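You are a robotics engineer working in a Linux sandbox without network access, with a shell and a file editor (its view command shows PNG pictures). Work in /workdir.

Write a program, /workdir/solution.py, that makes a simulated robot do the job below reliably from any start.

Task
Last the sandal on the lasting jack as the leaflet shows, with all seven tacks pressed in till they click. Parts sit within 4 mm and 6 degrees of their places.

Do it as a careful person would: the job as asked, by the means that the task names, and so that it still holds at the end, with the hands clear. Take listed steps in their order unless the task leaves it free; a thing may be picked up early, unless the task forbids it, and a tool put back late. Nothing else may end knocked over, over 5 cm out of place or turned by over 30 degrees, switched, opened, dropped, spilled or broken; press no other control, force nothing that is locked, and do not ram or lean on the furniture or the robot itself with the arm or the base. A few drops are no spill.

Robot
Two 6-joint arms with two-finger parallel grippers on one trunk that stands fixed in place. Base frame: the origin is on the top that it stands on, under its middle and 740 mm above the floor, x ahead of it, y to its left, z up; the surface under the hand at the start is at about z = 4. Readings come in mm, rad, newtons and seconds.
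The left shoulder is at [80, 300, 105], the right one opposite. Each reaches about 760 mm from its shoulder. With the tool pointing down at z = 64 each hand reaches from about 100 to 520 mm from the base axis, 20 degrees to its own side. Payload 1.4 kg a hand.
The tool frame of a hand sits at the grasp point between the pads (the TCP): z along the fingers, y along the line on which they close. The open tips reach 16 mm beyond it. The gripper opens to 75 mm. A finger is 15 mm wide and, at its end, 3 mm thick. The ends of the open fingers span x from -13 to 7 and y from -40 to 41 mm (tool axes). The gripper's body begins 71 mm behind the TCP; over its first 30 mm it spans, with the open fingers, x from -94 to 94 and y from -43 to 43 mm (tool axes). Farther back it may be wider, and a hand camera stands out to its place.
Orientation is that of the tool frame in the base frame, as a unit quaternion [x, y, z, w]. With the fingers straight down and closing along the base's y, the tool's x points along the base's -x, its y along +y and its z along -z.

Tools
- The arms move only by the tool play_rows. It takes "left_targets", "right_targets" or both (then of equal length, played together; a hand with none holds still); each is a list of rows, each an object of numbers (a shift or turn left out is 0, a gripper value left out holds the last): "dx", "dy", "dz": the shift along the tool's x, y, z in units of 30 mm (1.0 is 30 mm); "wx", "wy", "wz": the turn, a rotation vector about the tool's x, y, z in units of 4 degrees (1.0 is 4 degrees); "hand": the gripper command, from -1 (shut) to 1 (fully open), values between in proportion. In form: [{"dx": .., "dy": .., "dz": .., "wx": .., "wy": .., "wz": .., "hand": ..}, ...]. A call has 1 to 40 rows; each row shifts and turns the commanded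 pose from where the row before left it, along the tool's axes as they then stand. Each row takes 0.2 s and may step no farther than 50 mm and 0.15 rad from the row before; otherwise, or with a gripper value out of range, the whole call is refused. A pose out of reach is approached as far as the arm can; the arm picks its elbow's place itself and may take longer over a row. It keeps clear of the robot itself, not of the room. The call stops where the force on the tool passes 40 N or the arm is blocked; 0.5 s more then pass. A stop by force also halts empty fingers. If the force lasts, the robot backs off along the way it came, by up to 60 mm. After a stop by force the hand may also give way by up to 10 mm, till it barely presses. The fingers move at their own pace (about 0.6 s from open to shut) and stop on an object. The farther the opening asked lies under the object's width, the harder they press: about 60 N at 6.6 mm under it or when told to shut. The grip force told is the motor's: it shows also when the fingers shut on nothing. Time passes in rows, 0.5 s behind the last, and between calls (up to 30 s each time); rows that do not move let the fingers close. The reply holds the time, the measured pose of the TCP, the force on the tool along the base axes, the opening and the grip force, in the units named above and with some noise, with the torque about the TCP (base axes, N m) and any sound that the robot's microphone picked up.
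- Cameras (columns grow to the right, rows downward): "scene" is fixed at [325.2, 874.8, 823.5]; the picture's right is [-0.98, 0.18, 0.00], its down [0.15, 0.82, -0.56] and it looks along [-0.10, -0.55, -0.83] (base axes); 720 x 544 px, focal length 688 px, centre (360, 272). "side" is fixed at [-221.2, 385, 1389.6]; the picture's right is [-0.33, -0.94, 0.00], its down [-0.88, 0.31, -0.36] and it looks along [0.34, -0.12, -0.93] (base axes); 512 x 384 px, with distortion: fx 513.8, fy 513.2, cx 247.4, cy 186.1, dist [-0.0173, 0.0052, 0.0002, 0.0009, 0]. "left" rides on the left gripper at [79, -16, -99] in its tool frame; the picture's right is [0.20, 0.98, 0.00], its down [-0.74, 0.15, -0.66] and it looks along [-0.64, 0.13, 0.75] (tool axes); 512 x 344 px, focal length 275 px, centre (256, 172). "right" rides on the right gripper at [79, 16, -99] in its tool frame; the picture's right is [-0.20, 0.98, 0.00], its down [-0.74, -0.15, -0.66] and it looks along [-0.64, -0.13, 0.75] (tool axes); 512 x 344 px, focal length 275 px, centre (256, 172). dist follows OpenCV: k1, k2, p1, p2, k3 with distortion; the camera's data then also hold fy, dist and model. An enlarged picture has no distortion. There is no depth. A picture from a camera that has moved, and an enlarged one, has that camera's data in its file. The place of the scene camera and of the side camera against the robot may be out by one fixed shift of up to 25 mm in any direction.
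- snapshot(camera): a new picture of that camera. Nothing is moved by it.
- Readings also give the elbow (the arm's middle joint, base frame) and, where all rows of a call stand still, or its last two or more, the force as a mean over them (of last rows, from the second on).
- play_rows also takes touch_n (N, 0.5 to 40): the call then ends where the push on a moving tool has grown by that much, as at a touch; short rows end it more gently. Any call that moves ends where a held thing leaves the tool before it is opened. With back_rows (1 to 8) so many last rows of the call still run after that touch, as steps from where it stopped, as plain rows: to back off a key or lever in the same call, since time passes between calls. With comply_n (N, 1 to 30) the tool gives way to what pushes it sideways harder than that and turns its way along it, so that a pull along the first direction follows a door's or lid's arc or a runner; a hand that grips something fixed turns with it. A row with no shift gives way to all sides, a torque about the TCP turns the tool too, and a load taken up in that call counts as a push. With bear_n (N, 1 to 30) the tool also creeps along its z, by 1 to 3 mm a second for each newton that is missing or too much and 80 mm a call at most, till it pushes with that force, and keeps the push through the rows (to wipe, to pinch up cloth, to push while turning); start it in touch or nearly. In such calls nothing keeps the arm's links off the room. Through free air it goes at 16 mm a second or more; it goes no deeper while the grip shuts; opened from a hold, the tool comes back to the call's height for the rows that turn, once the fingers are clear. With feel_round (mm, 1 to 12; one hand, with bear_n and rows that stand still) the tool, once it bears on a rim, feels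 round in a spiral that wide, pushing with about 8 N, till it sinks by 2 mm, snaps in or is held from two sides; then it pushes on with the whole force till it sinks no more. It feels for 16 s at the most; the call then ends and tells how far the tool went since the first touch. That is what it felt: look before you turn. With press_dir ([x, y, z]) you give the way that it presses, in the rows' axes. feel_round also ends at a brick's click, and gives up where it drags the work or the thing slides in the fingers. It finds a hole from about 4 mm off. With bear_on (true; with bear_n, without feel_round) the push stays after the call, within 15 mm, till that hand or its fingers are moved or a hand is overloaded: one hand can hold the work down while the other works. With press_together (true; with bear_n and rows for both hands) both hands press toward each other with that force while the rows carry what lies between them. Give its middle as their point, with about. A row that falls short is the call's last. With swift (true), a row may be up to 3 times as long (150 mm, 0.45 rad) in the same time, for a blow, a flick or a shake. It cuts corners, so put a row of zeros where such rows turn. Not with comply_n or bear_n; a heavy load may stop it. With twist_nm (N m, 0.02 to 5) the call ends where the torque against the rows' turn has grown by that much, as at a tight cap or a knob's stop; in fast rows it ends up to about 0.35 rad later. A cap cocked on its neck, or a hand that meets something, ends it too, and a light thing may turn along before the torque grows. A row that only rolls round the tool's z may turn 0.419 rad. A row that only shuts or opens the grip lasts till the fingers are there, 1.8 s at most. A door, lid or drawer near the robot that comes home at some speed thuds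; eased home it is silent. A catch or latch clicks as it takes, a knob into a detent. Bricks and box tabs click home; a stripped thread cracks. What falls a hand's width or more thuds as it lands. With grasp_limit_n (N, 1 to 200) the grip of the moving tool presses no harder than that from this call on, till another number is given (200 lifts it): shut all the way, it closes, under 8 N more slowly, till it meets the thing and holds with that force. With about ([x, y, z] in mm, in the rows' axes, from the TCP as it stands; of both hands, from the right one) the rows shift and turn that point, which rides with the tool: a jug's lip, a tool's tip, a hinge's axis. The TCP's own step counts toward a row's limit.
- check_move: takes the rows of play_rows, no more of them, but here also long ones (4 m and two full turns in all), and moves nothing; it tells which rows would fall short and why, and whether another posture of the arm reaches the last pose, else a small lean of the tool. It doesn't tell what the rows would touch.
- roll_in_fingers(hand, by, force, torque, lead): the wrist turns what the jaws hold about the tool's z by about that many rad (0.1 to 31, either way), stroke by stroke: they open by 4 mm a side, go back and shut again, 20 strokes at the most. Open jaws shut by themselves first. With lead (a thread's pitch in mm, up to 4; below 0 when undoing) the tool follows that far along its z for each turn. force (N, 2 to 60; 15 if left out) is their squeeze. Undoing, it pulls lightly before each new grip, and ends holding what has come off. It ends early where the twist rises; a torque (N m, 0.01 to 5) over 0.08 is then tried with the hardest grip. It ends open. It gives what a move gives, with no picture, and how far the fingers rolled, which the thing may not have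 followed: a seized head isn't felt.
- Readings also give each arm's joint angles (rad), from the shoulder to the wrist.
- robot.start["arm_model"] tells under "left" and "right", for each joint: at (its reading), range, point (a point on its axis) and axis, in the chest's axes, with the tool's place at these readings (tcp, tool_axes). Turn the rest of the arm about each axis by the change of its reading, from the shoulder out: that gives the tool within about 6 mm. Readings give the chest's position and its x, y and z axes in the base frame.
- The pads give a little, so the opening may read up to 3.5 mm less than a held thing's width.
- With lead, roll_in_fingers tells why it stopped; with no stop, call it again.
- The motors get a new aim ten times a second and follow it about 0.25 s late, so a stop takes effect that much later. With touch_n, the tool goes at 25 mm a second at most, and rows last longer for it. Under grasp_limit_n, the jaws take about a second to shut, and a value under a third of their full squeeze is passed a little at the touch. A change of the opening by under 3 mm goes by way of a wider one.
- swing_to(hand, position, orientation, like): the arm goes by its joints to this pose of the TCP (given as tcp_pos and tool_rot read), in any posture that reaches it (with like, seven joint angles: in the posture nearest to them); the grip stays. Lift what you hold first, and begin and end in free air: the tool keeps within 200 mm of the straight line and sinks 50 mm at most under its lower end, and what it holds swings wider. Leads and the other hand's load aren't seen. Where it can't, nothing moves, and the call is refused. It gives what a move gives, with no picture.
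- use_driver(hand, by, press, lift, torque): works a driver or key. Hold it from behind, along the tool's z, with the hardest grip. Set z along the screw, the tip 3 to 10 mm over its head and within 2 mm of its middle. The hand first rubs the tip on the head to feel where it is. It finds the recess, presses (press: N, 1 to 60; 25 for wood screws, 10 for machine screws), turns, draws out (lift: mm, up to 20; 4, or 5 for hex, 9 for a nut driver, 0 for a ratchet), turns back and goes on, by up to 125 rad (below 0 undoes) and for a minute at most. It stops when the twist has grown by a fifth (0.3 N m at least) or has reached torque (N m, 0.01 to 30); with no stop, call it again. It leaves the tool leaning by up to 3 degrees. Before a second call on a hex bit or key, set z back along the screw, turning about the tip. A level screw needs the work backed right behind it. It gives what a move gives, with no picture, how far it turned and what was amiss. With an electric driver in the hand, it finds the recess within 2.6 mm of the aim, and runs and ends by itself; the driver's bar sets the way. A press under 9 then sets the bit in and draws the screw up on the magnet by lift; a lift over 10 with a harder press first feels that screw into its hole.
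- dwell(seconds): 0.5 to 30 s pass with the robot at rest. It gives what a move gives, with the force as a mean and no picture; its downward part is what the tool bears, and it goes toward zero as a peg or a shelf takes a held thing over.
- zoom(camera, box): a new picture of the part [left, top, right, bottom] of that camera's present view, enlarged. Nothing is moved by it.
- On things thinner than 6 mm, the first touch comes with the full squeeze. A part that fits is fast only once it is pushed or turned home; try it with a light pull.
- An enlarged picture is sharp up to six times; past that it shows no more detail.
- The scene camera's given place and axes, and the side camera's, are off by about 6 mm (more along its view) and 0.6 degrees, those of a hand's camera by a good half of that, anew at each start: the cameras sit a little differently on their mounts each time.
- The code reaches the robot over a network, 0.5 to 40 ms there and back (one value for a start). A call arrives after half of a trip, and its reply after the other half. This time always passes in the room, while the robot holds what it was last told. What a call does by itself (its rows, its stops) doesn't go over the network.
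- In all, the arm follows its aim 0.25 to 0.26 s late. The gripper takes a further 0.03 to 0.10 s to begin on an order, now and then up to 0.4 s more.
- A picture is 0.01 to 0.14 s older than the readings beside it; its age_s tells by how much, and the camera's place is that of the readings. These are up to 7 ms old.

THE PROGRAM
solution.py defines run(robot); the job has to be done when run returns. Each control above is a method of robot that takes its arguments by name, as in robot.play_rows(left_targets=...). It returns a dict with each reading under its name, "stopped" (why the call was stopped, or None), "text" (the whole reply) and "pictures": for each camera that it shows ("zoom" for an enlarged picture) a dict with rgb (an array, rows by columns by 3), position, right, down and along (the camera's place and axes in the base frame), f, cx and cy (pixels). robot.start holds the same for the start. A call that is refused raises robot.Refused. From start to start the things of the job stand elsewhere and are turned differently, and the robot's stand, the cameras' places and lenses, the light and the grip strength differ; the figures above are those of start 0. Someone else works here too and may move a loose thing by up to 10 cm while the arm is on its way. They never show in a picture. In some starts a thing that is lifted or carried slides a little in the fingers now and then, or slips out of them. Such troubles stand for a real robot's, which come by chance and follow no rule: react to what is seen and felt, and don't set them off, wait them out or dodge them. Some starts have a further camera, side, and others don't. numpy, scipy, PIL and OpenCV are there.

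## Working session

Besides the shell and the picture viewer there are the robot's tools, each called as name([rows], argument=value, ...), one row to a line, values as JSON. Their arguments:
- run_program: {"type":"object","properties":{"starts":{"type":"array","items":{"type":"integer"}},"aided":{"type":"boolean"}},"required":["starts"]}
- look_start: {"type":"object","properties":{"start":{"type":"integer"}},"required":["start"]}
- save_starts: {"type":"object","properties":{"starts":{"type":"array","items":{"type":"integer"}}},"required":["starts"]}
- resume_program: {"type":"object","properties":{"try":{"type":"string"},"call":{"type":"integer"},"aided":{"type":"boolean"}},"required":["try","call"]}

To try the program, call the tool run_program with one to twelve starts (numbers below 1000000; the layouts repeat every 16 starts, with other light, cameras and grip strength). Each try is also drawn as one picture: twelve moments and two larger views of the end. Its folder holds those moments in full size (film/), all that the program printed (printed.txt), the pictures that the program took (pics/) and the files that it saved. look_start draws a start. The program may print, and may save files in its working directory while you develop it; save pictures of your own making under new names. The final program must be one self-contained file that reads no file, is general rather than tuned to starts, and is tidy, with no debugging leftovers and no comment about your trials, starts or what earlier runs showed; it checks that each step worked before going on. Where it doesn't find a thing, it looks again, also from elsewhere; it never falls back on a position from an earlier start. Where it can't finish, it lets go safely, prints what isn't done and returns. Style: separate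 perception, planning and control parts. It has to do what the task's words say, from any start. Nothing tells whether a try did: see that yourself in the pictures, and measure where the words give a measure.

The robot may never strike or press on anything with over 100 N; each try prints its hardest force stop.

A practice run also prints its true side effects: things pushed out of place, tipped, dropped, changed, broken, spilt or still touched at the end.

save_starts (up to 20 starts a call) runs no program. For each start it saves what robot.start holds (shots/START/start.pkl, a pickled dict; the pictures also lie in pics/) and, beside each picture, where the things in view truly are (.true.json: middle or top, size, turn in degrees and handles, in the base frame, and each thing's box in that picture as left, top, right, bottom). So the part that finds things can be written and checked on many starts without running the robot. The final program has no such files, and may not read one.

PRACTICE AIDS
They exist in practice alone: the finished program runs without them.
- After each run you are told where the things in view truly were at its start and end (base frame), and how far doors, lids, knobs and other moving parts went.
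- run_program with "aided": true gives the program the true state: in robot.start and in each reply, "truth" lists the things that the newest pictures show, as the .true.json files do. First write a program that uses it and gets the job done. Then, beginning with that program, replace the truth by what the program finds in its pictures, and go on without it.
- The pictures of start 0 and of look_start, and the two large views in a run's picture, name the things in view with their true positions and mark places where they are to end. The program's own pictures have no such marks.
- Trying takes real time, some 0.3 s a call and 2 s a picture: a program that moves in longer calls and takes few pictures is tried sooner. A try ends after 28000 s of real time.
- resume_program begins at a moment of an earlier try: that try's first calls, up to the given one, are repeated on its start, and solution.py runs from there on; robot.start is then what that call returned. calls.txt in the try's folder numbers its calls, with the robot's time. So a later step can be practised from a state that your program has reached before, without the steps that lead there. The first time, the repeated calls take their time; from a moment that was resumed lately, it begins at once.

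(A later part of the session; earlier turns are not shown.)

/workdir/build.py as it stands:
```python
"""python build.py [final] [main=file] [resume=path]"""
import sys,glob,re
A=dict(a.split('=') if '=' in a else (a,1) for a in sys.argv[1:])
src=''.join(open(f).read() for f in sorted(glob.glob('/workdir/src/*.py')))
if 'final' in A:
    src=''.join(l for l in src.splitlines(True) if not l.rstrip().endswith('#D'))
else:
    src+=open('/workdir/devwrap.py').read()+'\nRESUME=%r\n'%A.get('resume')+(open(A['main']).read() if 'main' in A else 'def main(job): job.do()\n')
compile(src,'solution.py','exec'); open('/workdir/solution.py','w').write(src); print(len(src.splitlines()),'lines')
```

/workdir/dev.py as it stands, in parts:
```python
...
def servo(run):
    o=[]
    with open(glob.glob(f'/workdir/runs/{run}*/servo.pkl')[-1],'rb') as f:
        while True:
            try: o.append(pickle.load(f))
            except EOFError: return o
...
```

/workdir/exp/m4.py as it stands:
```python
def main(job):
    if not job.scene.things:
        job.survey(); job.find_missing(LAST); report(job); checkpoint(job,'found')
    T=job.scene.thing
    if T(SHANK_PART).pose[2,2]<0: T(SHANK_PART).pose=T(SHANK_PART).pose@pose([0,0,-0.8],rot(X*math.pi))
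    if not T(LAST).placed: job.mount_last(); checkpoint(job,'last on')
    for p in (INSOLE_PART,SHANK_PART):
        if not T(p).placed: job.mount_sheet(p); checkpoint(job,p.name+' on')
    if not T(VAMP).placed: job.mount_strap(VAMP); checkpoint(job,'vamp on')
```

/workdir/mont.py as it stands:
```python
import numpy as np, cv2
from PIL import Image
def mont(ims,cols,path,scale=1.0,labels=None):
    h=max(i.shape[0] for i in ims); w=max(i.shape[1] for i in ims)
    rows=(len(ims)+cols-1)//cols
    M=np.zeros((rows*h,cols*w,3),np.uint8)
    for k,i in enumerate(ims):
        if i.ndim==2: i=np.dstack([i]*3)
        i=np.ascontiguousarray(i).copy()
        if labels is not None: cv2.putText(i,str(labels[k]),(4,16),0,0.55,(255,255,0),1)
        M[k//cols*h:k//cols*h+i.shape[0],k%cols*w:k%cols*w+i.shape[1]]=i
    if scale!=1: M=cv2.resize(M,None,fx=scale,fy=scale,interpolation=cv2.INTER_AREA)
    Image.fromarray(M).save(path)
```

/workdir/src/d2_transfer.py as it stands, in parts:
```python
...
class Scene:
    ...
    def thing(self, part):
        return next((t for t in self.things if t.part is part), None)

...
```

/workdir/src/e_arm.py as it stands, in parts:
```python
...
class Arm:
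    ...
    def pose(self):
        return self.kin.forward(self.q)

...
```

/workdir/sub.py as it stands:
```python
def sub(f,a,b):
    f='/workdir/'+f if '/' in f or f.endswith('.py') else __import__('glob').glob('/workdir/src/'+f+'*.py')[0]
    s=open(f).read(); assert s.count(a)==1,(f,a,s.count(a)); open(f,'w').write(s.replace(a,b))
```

```bash
cd /workdir; ./lg 024 8; ./ov 024 '*_m'; cat runs/024_start2/calls.txt | cut -c1-150 | tail -12
```

```text
/workdir/runs/024_start2
 55 0s| CHECKPOINT last held
 61 136s| measured 3 0.72 1.68 | 0.20 1.63 base [0.5 1.7 -2.8] [0.1 -0.3 -0.4] held [-4.5 -1.6 3.9] [0.9 -2 -1.3] [2.6, 0.7, -2]
 61 136s| measured 3 0.73 1.68 | 0.20 1.68 base [0 0.7 -1.5] [-0.3 -0.7 0] held [-6.1 -1.3 3.7] [-0.7 -6.2 3.2] [1.5, 1, -0.6]
 61 136s| Traceback (most recent call last):
<run_path>.Trouble: the last is not held as it should be

 61 136s| CHECKPOINT end
 61 136s| real 21.852146863937378
['0058_m', '0060_m', '0061_m']
50 120.1 s play_rows
51 120.8 s play_rows
52 121.6 s play_rows
53 123.0 s play_rows
54 125.4 s play_rows
55 125.5 s zoom
56 129.3 s play_rows
57 133.2 s play_rows
58 133.2 s zoom
59 136.3 s play_rows
60 136.3 s zoom
61 136.3 s snapshot
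```

View /tmp/a.png

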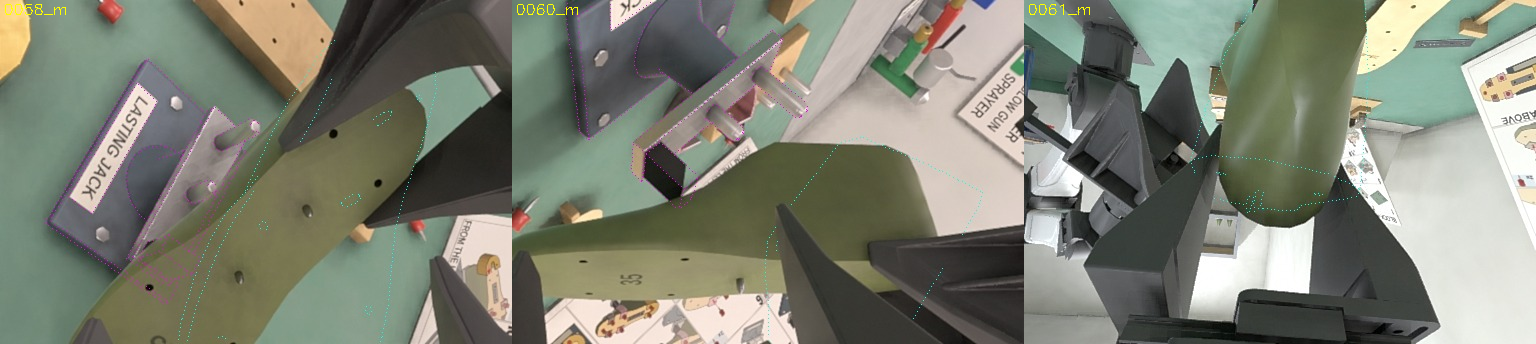

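```bash
cd /workdir; ls runs/024_start2/film runs/024_start2/pics | head -40; python - <<'E'
from dev import *
for r in ('022','023','024'):
    for s in servo(r):
        if 54<=s['call']<=57 and s['arm']=='left':
            c=s['commands']; print(r,s['call'],len(c),c[0].round(2),c[-1].round(2),np.abs(np.diff(c,axis=0)).max(0).round(3))
E
```

```text
runs/024_start2/film:
00_109s.png
01_109s.png
02_117s.png
03_117s.png
04_117s.png
05_123s.png
06_123s.png
07_133s.png
08_133s.png
09_133s.png
10_136s.png
11_136s.png

runs/024_start2/pics:
071_zoom.json
071_zoom.png
075_zoom.json
075_zoom.png
077_zoom.json
077_zoom.png
078_left.json
078_left.png
022 54 7 [ 0.12  0.36  1.6   1.05  0.76 -1.39] [ 0.12  0.34  1.46  1.21  0.76 -1.4 ] [0.   0.01 0.03 0.04 0.   0.01]
022 56 12 [ 0.16  0.32  1.48  1.18  0.77 -1.36] [ 0.73 -0.05  1.73  0.81  0.98 -0.67] [0.06 0.04 0.03 0.04 0.02 0.08]
023 55 7 [ 0.12  0.36  1.59  1.06  0.76 -1.4 ] [ 0.12  0.34  1.45  1.22  0.76 -1.41] [0.   0.01 0.03 0.04 0.   0.  ]
023 57 12 [ 0.16  0.33  1.47  1.2   0.77 -1.37] [ 0.73 -0.05  1.73  0.81  0.98 -0.66] [0.06 0.04 0.03 0.04 0.02 0.08]
024 56 11 [ 0.16  0.32  1.49  1.18  0.77 -1.36] [ 0.72 -0.05  1.73  0.82  0.98 -0.67] [0.07 0.05 0.03 0.04 0.03 0.08]
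```

View /workdir/runs/024_start2/film.png

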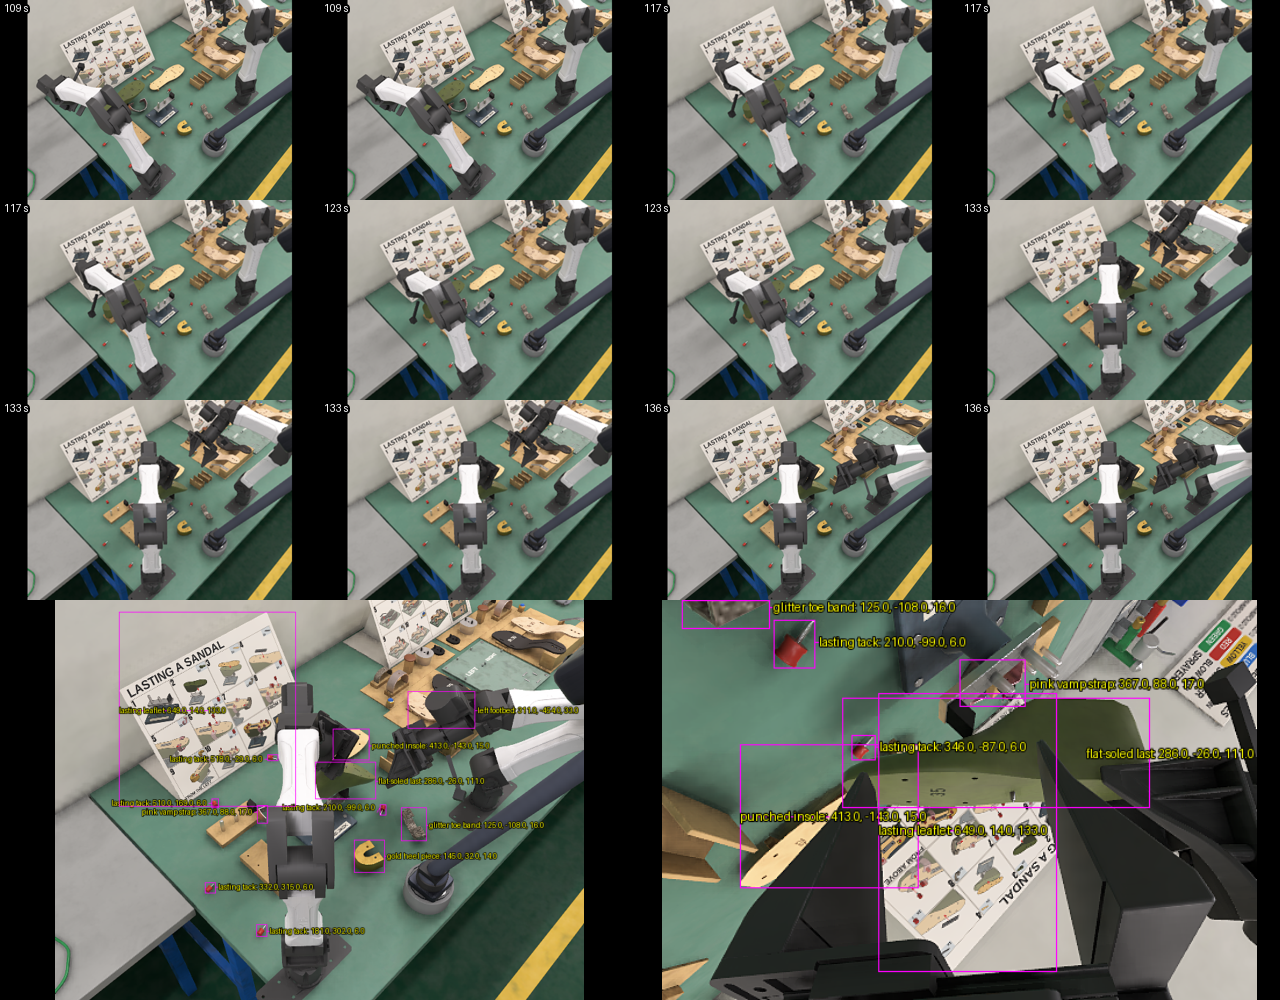

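```bash
cd /workdir; python - <<'E'
import cv2,glob,numpy as np
fs=['runs/024_start2/pics/071_zoom.png']+[f for f in glob.glob('runs/022_start2/pics/071*png')]
print(fs); cv2.imwrite('/tmp/a.png',np.hstack([cv2.imread(f) for f in fs]))
E
./lg 022 200 | grep 'shut\|in hand\|refit'; ./lg 023 200 | grep 'shut\|in hand\|refit'
```

```text
['runs/024_start2/pics/071_zoom.png']
 47 117s| refit last 0.7 0.53 [-1.4 -0.3 0.5] [0.3 -1.2 0.7] [-0.2 0.1 -0]
 49 118s| refit last 0.65 1.19 [-0.5 2 0.1] [-1.9 -0.4 0.5] [-0.2 0.2 -0]
 53 123s| shut last 52.4 56 for 51.6 [0.2 0.7 0.1] [-0.3 -0.1 0.1]
 55 125s| in hand last 0.68 0.7 [0.4 -0.1 -0.5] [0.6 0.1 -0.2]
 47 117s| refit last 0.69 0.52 [-2 -0.6 0.4] [0.7 -1.6 0.6] [-0.2 0.1 -0.1]
 49 119s| refit last 0.67 1.19 [-0.1 1.4 0.3] [-1.3 0.2 0.4] [-0 0.1 -0.2]
 54 124s| shut last 52.2 55.6 for 51.6 [-0.5 0.6 -0.8] [-0.3 -0.3 -0.1]
 56 126s| in hand last 0.69 0.67 [-1.1 -0.1 -0.4] [0.7 0.1 -0.2]
```

View /tmp/a.png

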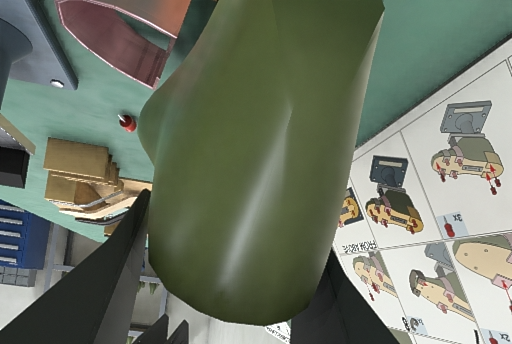

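```bash
cd /workdir; python build.py main=exp/m4.py resume=/workdir/runs/023_start2/ck/0056.pkl
```

```text
2739 lines
```

resume_program(try="023_start2", call=56)

```text
start 2: the program ran to its end; ended at 169 s after 29 calls; force stops 0; side effects: none; picture: runs/025_start2/film.png
truly, at the start (base frame, mm): flat-soled last middle [423.0, 127.0, 56.0], turned -90.0 degrees; punched insole middle [413.0, -143.0, 15.0], turned -90.0 degrees; short shank middle [499.0, -163.0, 1.0], turned -156.0 degrees; pink vamp strap middle [367.0, 88.0, 17.0], turned 22.0 degrees; glitter toe band middle [125.0, -108.0, 16.0], turned 66.0 degrees; gold heel piece middle [145.0, 32.0, 14.0], turned -105.0 degrees; lasting tack middle [346.0, -87.0, 6.0], turned 18.0 degrees; lasting tack middle [210.0, -99.0, 6.0], turned 26.0 degrees; lasting tack middle [181.0, 302.0, 6.0], turned -167.0 degrees; lasting tack middle [510.0, 169.0, 6.0], turned -107.0 degrees; lasting tack middle [518.0, -29.0, 6.0], turned 117.0 degrees; lasting tack middle [189.0, 106.0, 6.0], turned 90.0 degrees; lasting tack middle [332.0, 315.0, 6.0], turned -172.0 degrees; jewel stud middle [438.0, -394.0, 22.0], turned 0.0 degrees; bent shank middle [258.0, -372.0, 35.0], turned 0.0 degrees; tall silver strap middle [470.0, -462.0, 34.0], turned 0.0 degrees
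truly, at the end (base frame, mm): flat-soled last middle [277.0, -28.0, 103.0], turned -91.0 degrees; punched insole middle [413.0, -143.0, 15.0], turned -90.0 degrees; short shank middle [499.0, -163.0, 1.0], turned -156.0 degrees; pink vamp strap middle [367.0, 88.0, 17.0], turned 22.0 degrees; glitter toe band middle [125.0, -108.0, 16.0], turned 66.0 degrees; gold heel piece middle [145.0, 32.0, 14.0], turned -105.0 degrees; lasting tack middle [346.0, -87.0, 6.0], turned 18.0 degrees; lasting tack middle [210.0, -99.0, 6.0], turned 26.0 degrees; lasting tack middle [181.0, 302.0, 6.0], turned -167.0 degrees; lasting tack middle [510.0, 169.0, 6.0], turned -107.0 degrees; lasting tack middle [518.0, -29.0, 6.0], turned 117.0 degrees; lasting tack middle [189.0, 106.0, 6.0], turned 90.0 degrees; lasting tack middle [332.0, 315.0, 6.0], turned -172.0 degrees; green hose plug middle [538.0, 610.0, 8.0], turned -90.0 degrees; lasting leaflet middle [649.0, 14.0, 133.0], turned -90.0 degrees; jewel stud middle [438.0, -394.0, 22.0], turned 0.0 degrees
 if not T(p).placed: job.mount_sheet(p); checkpoint(job,p.name+' on')
                        ~~~~~~~~~~~~~~~^^^
  File "solution.py", line 2612, in mount_sheet
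    work = self.fetch(thing, goal_site(self.scene, thing, PLACES[part]))
  File "solution.py", line 2440, in fetch
    self.pick(thing, work)
    ~~~~~~~~~^^^^^^^^^^^^^
  File "solution.py", line 2385, in pick
    if self.close_on(thing, work):
       ~~~~~~~~~~~~~^^^^^^^^^^^^^
  File "solution.py", line 2365, in close_on
    raise Trouble(f"the {thing.part.name} is not where it was")
<run_path>.Trouble: the insole is not where it was
```

```bash
cd /workdir; ./lg 025 45
```

```text
/workdir/runs/025_start2
 56 0s| CHECKPOINT last held
 62 136s| measured 3 0.81 1.74 | 0.82 1.63 base [-0.2 0.3 2.4] [0.4 -0.4 -0.3] held [0.2 -0.1 -0.3] [-0.2 0.1 -0.2] [1.1, 1, 3.4]
 66 138s| measured 5 0.79 2.49 | 0.82 2.76 base [0.1 0.4 -0.2] [0.1 0 0] held [-0 0.2 0.1] [-0.1 -0 0.1] [1.3, 0.9, 3.5]
 66 138s| lined up [[-0.4, -0, -0.8], [-0.4, 0.3, -0.6]]
 67 140s| short [[-0.2, 0.1, -0.7], [-0.2, 0, -0.8]] [-0 0.2 -0] [-0.6 0.4 -3.4]
 69 140s| measured 2 0.76 0.73 | 0.83 1.11 base [0.2 -0.3 -0.3] [-0.2 0.1 0] held [0.1 0.1 -0.2] [-0.1 0.1 0.1] [0.9, 0.8, 3.4]
 69 140s| threaded [[-0.7, 0.4, -0.3], [-0.7, 0.4, -0.4]]
 70 142s| short [[0.4, -0.4, -0.7], [0.4, -0.5, -0.6]] [0 -0.2 -0.1] [3.8 -1.5 -2.1]
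 71 144s| short [[-0.4, 0, -1.1], [-0.4, 0, -1.3]] [-0.3 0.2 0] [-0.9 0.3 -3.2]
 72 145s| short [[-0.6, 0.6, 0.2], [-0.6, 0.6, 0.2]] [0.2 0 0.1] [1 0.4 -2.8]
 77 149s| inspected 0.80 0.57 | 0.90 1.34 [-52.7 0 135] [0.4 0.5 -0.6]
 77 149s| CHECKPOINT last on
 77 149s| PICK insole right width 53.3 open 75 cost 0.00 [0.06 0.5 -0.86]
 80 159s| refit insole 0.9 0.11 [-0.5 -0.8 -0] [0.8 0 0.5] [-0.6 0.3 -0.2]
 85 169s| examined insole [411 -151 12] [411 -151 16] 0.94 0.92
 85 169s| Traceback (most recent call last):
<run_path>.Trouble: the insole is not where it was

 85 169s| CHECKPOINT end
 85 169s| real 38.659451723098755
```

```bash
cd /workdir; python - <<'E'
from sub import sub
sub('b1','LAST_ON_JACK = pose([-52.5, 0, 134])','LAST_ON_JACK = pose([-52.7, 0, 135])')
sub('b1','[(30.8, 0), (69.8, 0)]','[(33.2, 0), (72.2, 0)]')
sub('g_','fit.seen < 0.15','fit.seen < min(0.15, 6 / thing.part.radius)')
E
python build.py main=exp/m4.py resume=/workdir/runs/025_start2/ck/0077.pkl; ./ov 025 '*_i' '*refit'
```

```text
2739 lines
['0076_i', '0077_i', '0080_refit']
```

View /tmp/a.png

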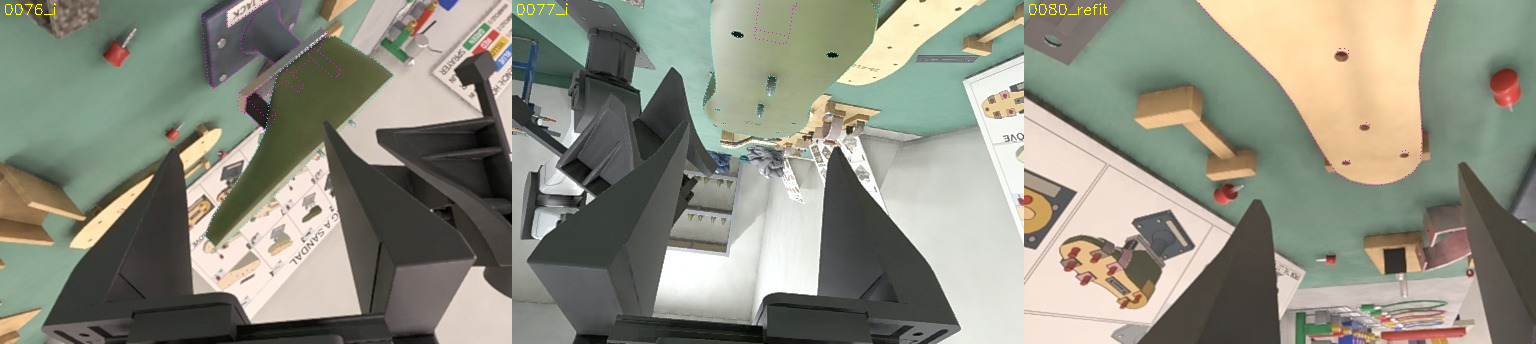

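resume_program(try="025_start2", call=77)

```text
start 2: the program ran to its end; ended at 431 s after 249 calls; force stops 0; side effects: none; picture: runs/026_start2/film.png
truly, at the start (base frame, mm): flat-soled last middle [423.0, 127.0, 56.0], turned -90.0 degrees; punched insole middle [413.0, -143.0, 15.0], turned -90.0 degrees; short shank middle [499.0, -163.0, 1.0], turned -156.0 degrees; pink vamp strap middle [367.0, 88.0, 17.0], turned 22.0 degrees; glitter toe band middle [125.0, -108.0, 16.0], turned 66.0 degrees; gold heel piece middle [145.0, 32.0, 14.0], turned -105.0 degrees; lasting tack middle [346.0, -87.0, 6.0], turned 18.0 degrees; lasting tack middle [210.0, -99.0, 6.0], turned 26.0 degrees; lasting tack middle [181.0, 302.0, 6.0], turned -167.0 degrees; lasting tack middle [510.0, 169.0, 6.0], turned -107.0 degrees; lasting tack middle [518.0, -29.0, 6.0], turned 117.0 degrees; lasting tack middle [189.0, 106.0, 6.0], turned 90.0 degrees; lasting tack middle [332.0, 315.0, 6.0], turned -172.0 degrees; jewel stud middle [438.0, -394.0, 22.0], turned 0.0 degrees; bent shank middle [258.0, -372.0, 35.0], turned 0.0 degrees; tall silver strap middle [470.0, -462.0, 34.0], turned 0.0 degrees
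truly, at the end (base frame, mm): flat-soled last middle [279.0, -28.0, 103.0], turned -89.0 degrees; punched insole middle [279.0, -28.0, 137.0], turned -89.0 degrees; short shank middle [278.0, -1.0, 140.0], turned -89.0 degrees; pink vamp strap middle [280.0, -56.0, 114.0], turned -87.0 degrees; glitter toe band middle [125.0, -108.0, 16.0], turned 66.0 degrees; gold heel piece middle [145.0, 32.0, 14.0], turned -105.0 degrees; lasting tack middle [346.0, -87.0, 6.0], turned 18.0 degrees; lasting tack middle [210.0, -99.0, 6.0], turned 26.0 degrees; lasting tack middle [181.0, 302.0, 6.0], turned -167.0 degrees; lasting tack middle [510.0, 169.0, 6.0], turned -107.0 degrees; lasting tack middle [518.0, -29.0, 6.0], turned 117.0 degrees; lasting tack middle [189.0, 106.0, 6.0], turned 90.0 degrees; lasting tack middle [332.0, 315.0, 6.0], turned -172.0 degrees; lasting leaflet middle [649.0, 14.0, 133.0], turned -90.0 degrees; bent shank middle [258.0, -372.0, 35.0], turned 0.0 degrees; jewel stud middle [438.0, -394.0, 22.0], turned 0.0 degrees
```

```bash
cd /workdir; ./lg 026 60
```

```text
/workdir/runs/026_start2
 181 248s| PICK shank right width 16 open 40 cost 0.08 [0.36 0.19 -0.91]
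 184 255s| refit shank 0.86 1 [-0.8 -0.2 -0.1] [-0.8 0.1 -0.1] [-1 -0.5 0.3]
 186 256s| refit shank 0.86 2 [0.3 0 0.3] [0.3 -0.1 0.3] [-0.9 -0.2 0]
 193 264s| shut shank 15 20.3 for 16 [-0.5 -0.1 -0.6] [-0 -0.1 -0.6]
 195 266s| in hand shank 0.85 0.85 [0.5 -0.2 -1.8] [-0.4 -0.2 -0.3]
 195 266s| CHECKPOINT shank held
 201 277s| measured 3 0.61 1.17 | 0.76 2.30 base [0.1 -0.2 0.1] [0.9 -0.1 0.2] held [0.8 0.3 -1.6] [-0 0.1 -0.2] [2.4, 0.6, 0.7]
 206 280s| measured 5 0.61 1.69 | 0.82 3.79 base [-0.9 -0.4 -0.1] [-0.5 0 0.1] held [-0.4 -0.2 0.9] [-0.4 0 0.1] [2, 1.6, 0.6]
 206 280s| lined up [[0.2, 0.6, -2.8], [0.2, 0.6, -2.3]]
 210 282s| measured 5 0.61 1.71 | 0.81 3.79 base [0.1 0.3 -0.1] [0 -0.1 -0.1] held [-0 0 -0] [0 -0 -0] [2.2, 1.5, 0.5]
 210 282s| lined up [[0, -0.4, 0.8], [0, -0.4, 0.8]]
 211 284s| short [[1.4, -0.3, 1.1], [1.4, -0.6, 1]] [-0 -0.2 -0.3] [1.9 2.1 1.2]
 213 284s| measured 2 0.63 0.53 | 0.86 1.48 base [-0 0.5 -0.4] [-0.6 0 0] held [-0.7 -0.2 1.3] [0.5 -0.4 -0.1] [2.2, 2.5, 0.3]
 213 284s| threaded [[0.2, -0.5, 0.8], [0.2, -0.9, 0.3]]
 218 288s| inspected 0.60 0.79 | 0.97 1.95 [86 -0.5 3.2] [0.8 -3.8 178.6]
 218 288s| CHECKPOINT shank on
 218 288s| PICK vamp strap left width 1.8 open 25.8 cost 0.60 [0.04 -0.42 -0.91]
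 221 302s| refit vamp strap 0.94 0.36 [0.5 -1.5 -2] [0.3 -1.5 0.5] [-0.1 -3.4 1.9]
 223 303s| refit vamp strap 0.81 1.19 [0.1 -0.4 0.7] [-0.7 -0.1 0.3] [-0.3 -0.1 0.3]
 227 309s| shut vamp strap 1.2 24.2 for 1.8 [-2 1.8 -2.1] [-0.4 -0.1 0]
 229 311s| in hand vamp strap 0.84 0.86 [-0.6 -2.6 -0.3] [-0 -1.1 0.3]
 229 311s| LAY vamp strap [478.97 19.25 44]
 237 323s| refit vamp strap 0.92 0.38 [1.6 -1.5 -1.3] [2.6 -0.6 -0.2] [1.1 0.2 -1.5]
 237 323s| PICK vamp strap right width 24 open 48 cost 0.00 [0.07 0.62 -0.78]
 240 334s| refit vamp strap 0.84 0.97 [-0.8 2.3 0.1] [-2 1.2 -0.8] [-0.1 -0 0]
 242 336s| refit vamp strap 0.88 1.98 [0.1 0.8 -0.9] [-0 0.8 -1] [-0.2 0.1 0]
 246 341s| shut vamp strap 23.1 20.3 for 24 [0.2 0.3 0.6] [0.2 0.1 0]
 248 343s| in hand vamp strap 0.88 0.79 [0.4 -0 0] [0.1 0.5 0.1]
 248 343s| CHECKPOINT vamp strap held
 248 343s| way [[250, 0, 12.4], [236, 0, 12.4], [222, 0, 11.1], [211, 0, 10], [204, 0, 9.9], [196, 0, 9.9], [185, 0, 9.9], [172, 0, 9.9]]
 254 355s| measured 3 0.61 1.47 | 0.87 1.97 base [1.2 -2.4 -0.7] [0.4 1 0.6] held [0.6 0.2 -0.6] [-0.4 0.8 0.3] [-1, -0.6, -2.7]
 260 358s| measured 5 0.63 2.53 | 0.87 3.14 base [-0 -0.1 0.3] [0.1 -0.1 0] held [-0.1 -0.1 0.3] [-0.1 0.1 0.1] [-1.1, -0.7, -2.4]
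 260 358s| lined up [[0.5, 0.1, -0.9], [0.5, 0.1, -1.2]]
 263 359s| measured 5 0.62 2.55 | 0.87 3.16 base [-0.2 -0.2 -0.1] [0 0.1 0.1] held [-0 0 0] [-0 -0 -0] [-1.4, -0.5, -2.6]
 263 359s| lined up [[0.5, -0.1, 0.6], [0.6, -0.1, 0.5]]
 264 362s| short [[20.7, -0.5, 0.9], [20.8, -0.5, 1.4]] [0.5 -1.6 -0.2] [0 -2.8 -0.5]
 266 362s| measured 2 0.61 0.91 | 0.90 0.70 base [-2.1 -2 0.9] [-0.1 -0.4 -0.8] held [-0.3 -0.1 0.9] [-0.2 0.3 0.1] [-2.7, 1.2, -2.7]
 271 366s| inspected 0.62 0.53 | 0.43 1.39 [195.7 0.9 5.6] [-0.5 -5 -4.1]
 271 366s| inspected 0.60 0.57 | 0.87 1.36 [200 0.5 6.3] [-1.3 0.1 4.1]
 271 366s| CHECKPOINT vamp strap hung
 274 372s| refit vamp strap 0.98 0.37 [0.9 0.6 -0.4] [-0.4 0.8 -0.4] [0.2 0.4 -0.1]
 276 374s| refit vamp strap 0.96 0.85 [0.3 -0.6 -0.1] [0.6 0.2 -0.1] [0.1 0 0.1]
 280 379s| shut vamp strap 23 22.3 for 24 [0.4 -0.4 -1.2] [-0.6 -0.7 -0.1]
 285 390s| measured 3 0.48 1.32 | 0.91 1.68 base [-0.2 0.3 2.5] [-2.3 0.8 -0.4] held [1.1 -0.1 -0.6] [1.5 0.5 0.9] [-2, 0.6, 0.8]
 285 390s| measured 3 0.48 1.32 | 0.91 1.67 base [-0.2 0.5 2.5] [-2.8 0.9 -0] held [1.2 -0 -0.7] [1.3 0.6 0.7] [-2.5, 0.7, 1]
 286 392s| short [[0.6, 0.5, -0.3], [0.5, 0.5, -0.4]] [-0.1 0 0.1] [-0.7 -0.4 0]
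 287 394s| short [[0.9, -1.6, -0.1], [1, -1.6, -0.3]] [-0.2 -0 -0.1] [-1.3 -2.1 -1.3]
 298 406s| measured 3 0.46 1.45 | 0.86 1.66 base [-0.2 0.9 0.3] [0.7 0.2 0.3] held [-0.4 -0.2 0.4] [-0.7 -0.5 0.4] [1.7, 1.4, 1.9]
 298 406s| measured 3 0.45 1.46 | 0.85 1.66 base [-0.4 1.3 -0.1] [0.7 -0.1 0.1] held [-0.8 -0.4 1.2] [-0.5 -0.5 0.3] [2.5, 1.7, 1.6]
 298 406s| lined up [[1, -0.6, -1], [0.7, -0.6, -0.8]]
 304 412s| measured 3 0.49 1.50 | 0.90 1.62 base [-0.6 0.5 0.2] [-0.9 -0.2 0.2] held [0 0.1 0.4] [0.2 -0.3 -0.4] [-0.1, 2.8, 1.3]
 304 412s| measured 3 0.49 1.50 | 0.90 1.62 base [-0.5 0.5 0.1] [-0.5 -0.1 0.2] held [0 0.1 0.4] [0.2 -0.2 -0.4] [-0.2, 2.8, 1.2]
 304 412s| lined up [[0.4, -0.8, -2], [0.2, -0.8, -1.2]]
 313 420s| measured 3 0.50 1.56 | 0.91 1.61 base [-0.1 0.3 0.6] [-0.1 0 0.7] held [0.6 0.1 -0.1] [-0.5 -1.6 0.3] [-0.1, 2.3, 0.8]
 313 420s| measured 3 0.49 1.55 | 0.91 1.60 base [0 0.1 0.7] [-0.2 0.2 0.8] held [0.7 0.1 -0.4] [-0.4 -1.6 0.3] [-0.2, 2.4, 1.1]
 313 420s| lined up [[-0.1, -1.4, -2], [0.4, -1.5, 0.3]]
 326 431s| inspected 0.65 0.81 | 0.93 0.92 [140.2 -1.1 4.2] [1.3 -0.9 0.8]
 326 431s| CHECKPOINT vamp on
 326 431s| CHECKPOINT end
 326 431s| real 247.37462711334229
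```

```bash
cd /workdir
./lg 026 200 | head -42 | grep -v 'measured 5'; ./ov 026 0282 0284 0285 0325 0326 0217
```

```text
/workdir/runs/026_start2
 77 0s| PICK insole right width 53.3 open 75 cost 0.00 [0.06 0.5 -0.86]
 80 160s| refit insole 0.88 0.11 [-0.6 -0.9 0.1] [0.9 -0.1 0.4] [-0.9 0.1 -0.2]
 82 162s| refit insole 0.89 0.25 [-0.5 1.8 -1.7] [-1.8 -1 -2] [-1.9 -0.2 0.2]
 84 165s| shut insole 53.5 22.2 for 53.3 [-0.3 -0.7 0] [0.2 -0 -0.1]
 86 167s| in hand insole 0.77 0.23 [-0.9 0.1 1.4] [-0.7 0.1 -0]
 86 167s| CHECKPOINT insole held
 92 178s| measured 3 0.91 1.29 | 0.68 1.64 base [-0.2 1.8 -2.3] [-0.2 -0.1 -0.3] held [-0.5 0.3 0.3] [0 -0.1 -0.3] [0.7, -1.4, 3.5]
 97 182s| lined up [[0.3, -0.1, -0.4], [0.3, 0.1, -0.6]]
 98 183s| short [[-0.3, -1, 3.4], [-0.3, -0.8, 3.1]] [-0.1 0.3 0.3] [3.3 1 3.8]
 100 183s| measured 2 0.93 0.43 | 0.70 0.79 base [-1.5 -0.2 -0.2] [-0.3 0.3 0.9] held [0.1 -0 -0.1] [-0.1 0 0.1] [-0.6, 0.2, 4.2]
 100 183s| threaded [[1.3, -0.4, 3.5], [1.3, -1, 3.5]]
 111 193s| measured 3 0.69 1.06 | 0.73 1.28 base [-0.6 -1.2 0.1] [-0.3 0.7 0.9] held [-0.1 0.1 0.1] [0.2 -0 -0.2] [-1.6, 0.4, -0.6]
 111 193s| lined up [[0.3, 0.2, -1.2], [0.3, 0.1, -0.6]]
 112 195s| short [[-0.7, -1, 2.9], [-0.7, -0.9, 3]] [0.2 -0 0.1] [2 1.1 4.3]
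 114 195s| measured 2 0.89 0.42 | 0.80 0.70 base [-0.7 -2.8 0.3] [0.5 -0.1 -1.5] held [0.1 -0.3 -0.2] [-0.7 0.1 0.3] [-1.9, 1.5, -0.4]
 114 195s| threaded [[0.3, 1.5, 2.8], [0.2, 2.8, 2.8]]
 121 202s| measured 3 0.89 0.98 | 0.71 1.34 base [0.5 2 1.6] [0.3 -1.1 -0.1] held [-0 0.1 0.1] [0.3 0 -0.2] [-0.7, 1, 1.3]
 121 202s| lined up [[-0.3, -2.4, -1.8], [-0.3, -2.6, -2.7]]
 130 207s| lined up [[0.4, -0.2, -0.9], [0.4, -0.4, -0.9]]
 131 209s| short [[-0.6, 0.1, -0.4], [-0.6, 0.2, -0.5]] [0.4 0.1 0.1] [-1.1 0.7 0.1]
 133 209s| measured 2 0.87 0.48 | 0.58 0.80 base [-0.2 0 -0.1] [-0.2 0.2 0.4] held [-0.1 0.2 0.4] [0.5 0.1 -0.3] [-2.4, 2.2, 3.2]
 133 209s| measured 2 0.71 0.43 | 0.56 0.79 base [0.6 2.4 1.2] [-1.8 1.8 1.1] held [-0.2 0.3 0.4] [0.3 0.1 -0.3] [2, 0.3, -1.7]
 133 209s| threaded [[-0.8, -2.1, -2.6], [-0.9, -2.9, -1.3]]
 144 218s| measured 3 0.64 1.05 | 0.66 1.53 base [-2.7 -3.6 0.7] [0.3 -0.5 0.1] held [0.1 0 0.1] [0.9 -0.2 -0.3] [-1.6, 1.9, 0.1]
 144 218s| lined up [[2.5, 3.7, -0.3], [2.5, 3.3, -0.8]]
 147 219s| lined up [[-1.8, -3.2, 3.2], [-1.8, -2.8, 2.8]]
 151 221s| lined up [[-0.1, 0.1, 0.4], [-0.1, 0.5, 0.8]]
 152 223s| short [[0.1, 0, 2.5], [0.1, -0, 2.3]] [0.3 0.3 -0] [1.4 0.9 1.8]
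 154 223s| measured 2 0.93 0.44 | 0.69 0.81 base [-0.2 -0.2 -1] [0 0.1 0.4] held [0.3 -0.2 -0.6] [-1.1 0 0.5] [-3.1, 0.3, 0.1]
 154 223s| threaded [[1.1, 1.2, 3.9], [1.1, 1, 3.7]]
 160 232s| measured 3 0.65 0.91 | 0.70 1.52 base [1 2.2 -0.1] [0.2 -0.3 -0.2] held [0.3 -0.1 -0.3] [-0.4 0 0.2] [0.1, 0.5, -0.3]
 160 232s| lined up [[-0.4, -2, 1.4], [-0.4, -1.8, 1.3]]
 164 233s| measured 2 0.91 0.29 | 0.74 0.85 base [-0.1 -4.7 0.5] [0.9 0.4 -0.9] held [-0.1 0 -0] [-0.1 0 0] [0.3, 1.2, 0]
 164 233s| lined up [[0.1, 4.2, -0.7], [0.1, 5.1, -0.1]]
 173 242s| measured 3 0.92 0.94 | 0.70 1.51 base [-0.4 -0.4 0.8] [-0 -0.5 0.3] held [-0 0.1 0.1] [0.3 -0.1 -0.2] [-2.6, 1, 0.5]
 173 242s| lined up [[0.2, 0.5, -0.3], [0.2, 0.3, -0.7]]
['0282_m', '0284_m', '0285_m', '0325_i', '0326_i', '0217_i']
```

View /tmp/a.png

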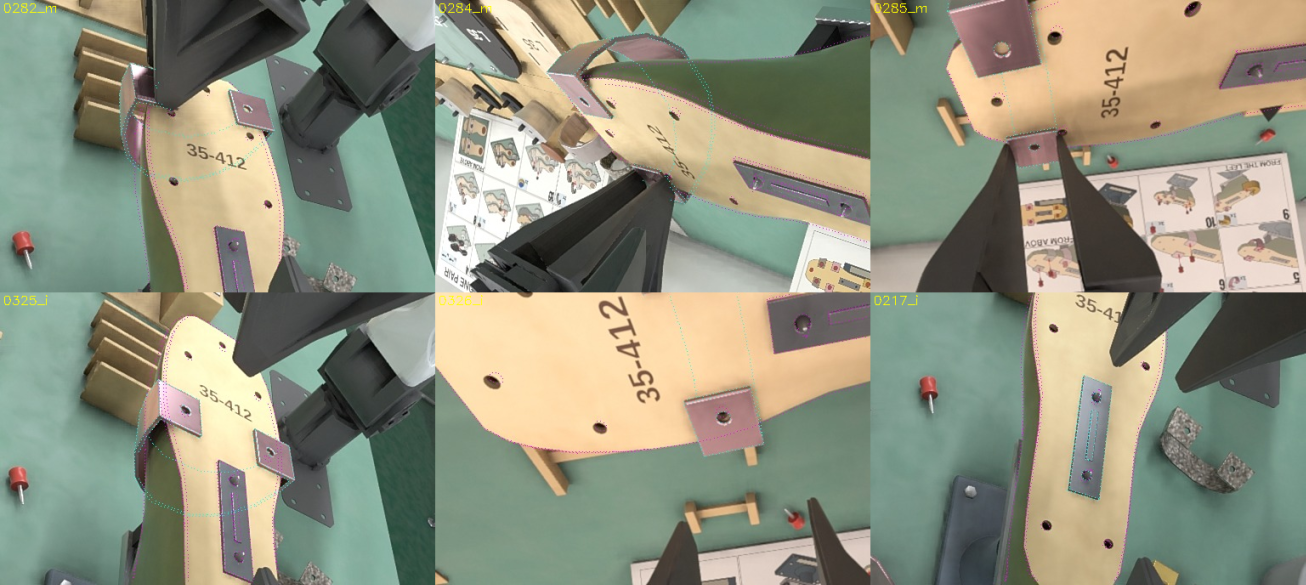

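```bash
cd /workdir; ./lg 026 200 | sed -n '/^ 173/,/^ 181/p'; ./ov 026 0089 0091 0092 0096 0097 0099 0100 0180 0181
```

```text
 173 242s| measured 3 0.92 0.94 | 0.70 1.51 base [-0.4 -0.4 0.8] [-0 -0.5 0.3] held [-0 0.1 0.1] [0.3 -0.1 -0.2] [-2.6, 1, 0.5]
 173 242s| lined up [[0.2, 0.5, -0.3], [0.2, 0.3, -0.7]]
 174 244s| short [[1.5, 0.2, 1.6], [1.5, 0.2, 1.3]] [0.2 0.3 0.1] [-0.4 -0.6 0.4]
 176 244s| measured 2 0.94 0.47 | 0.69 0.78 base [-0.6 0.8 -0.6] [-0.2 0.3 1] held [-0.2 -0 0.3] [0.5 0.1 -0.1] [-2.4, 1.8, 0.3]
 176 244s| threaded [[1.1, 0.2, 1.9], [1.1, -0.6, 1.8]]
 181 248s| inspected 0.86 0.51 | 0.35 0.91 [-0.6 2.1 7.7] [-3.9 -0.1 -0.9]
['0089_m', '0091_m', '0092_m', '0096_m', '0097_m', '0099_m', '0100_m', '0180_i', '0181_i']
```

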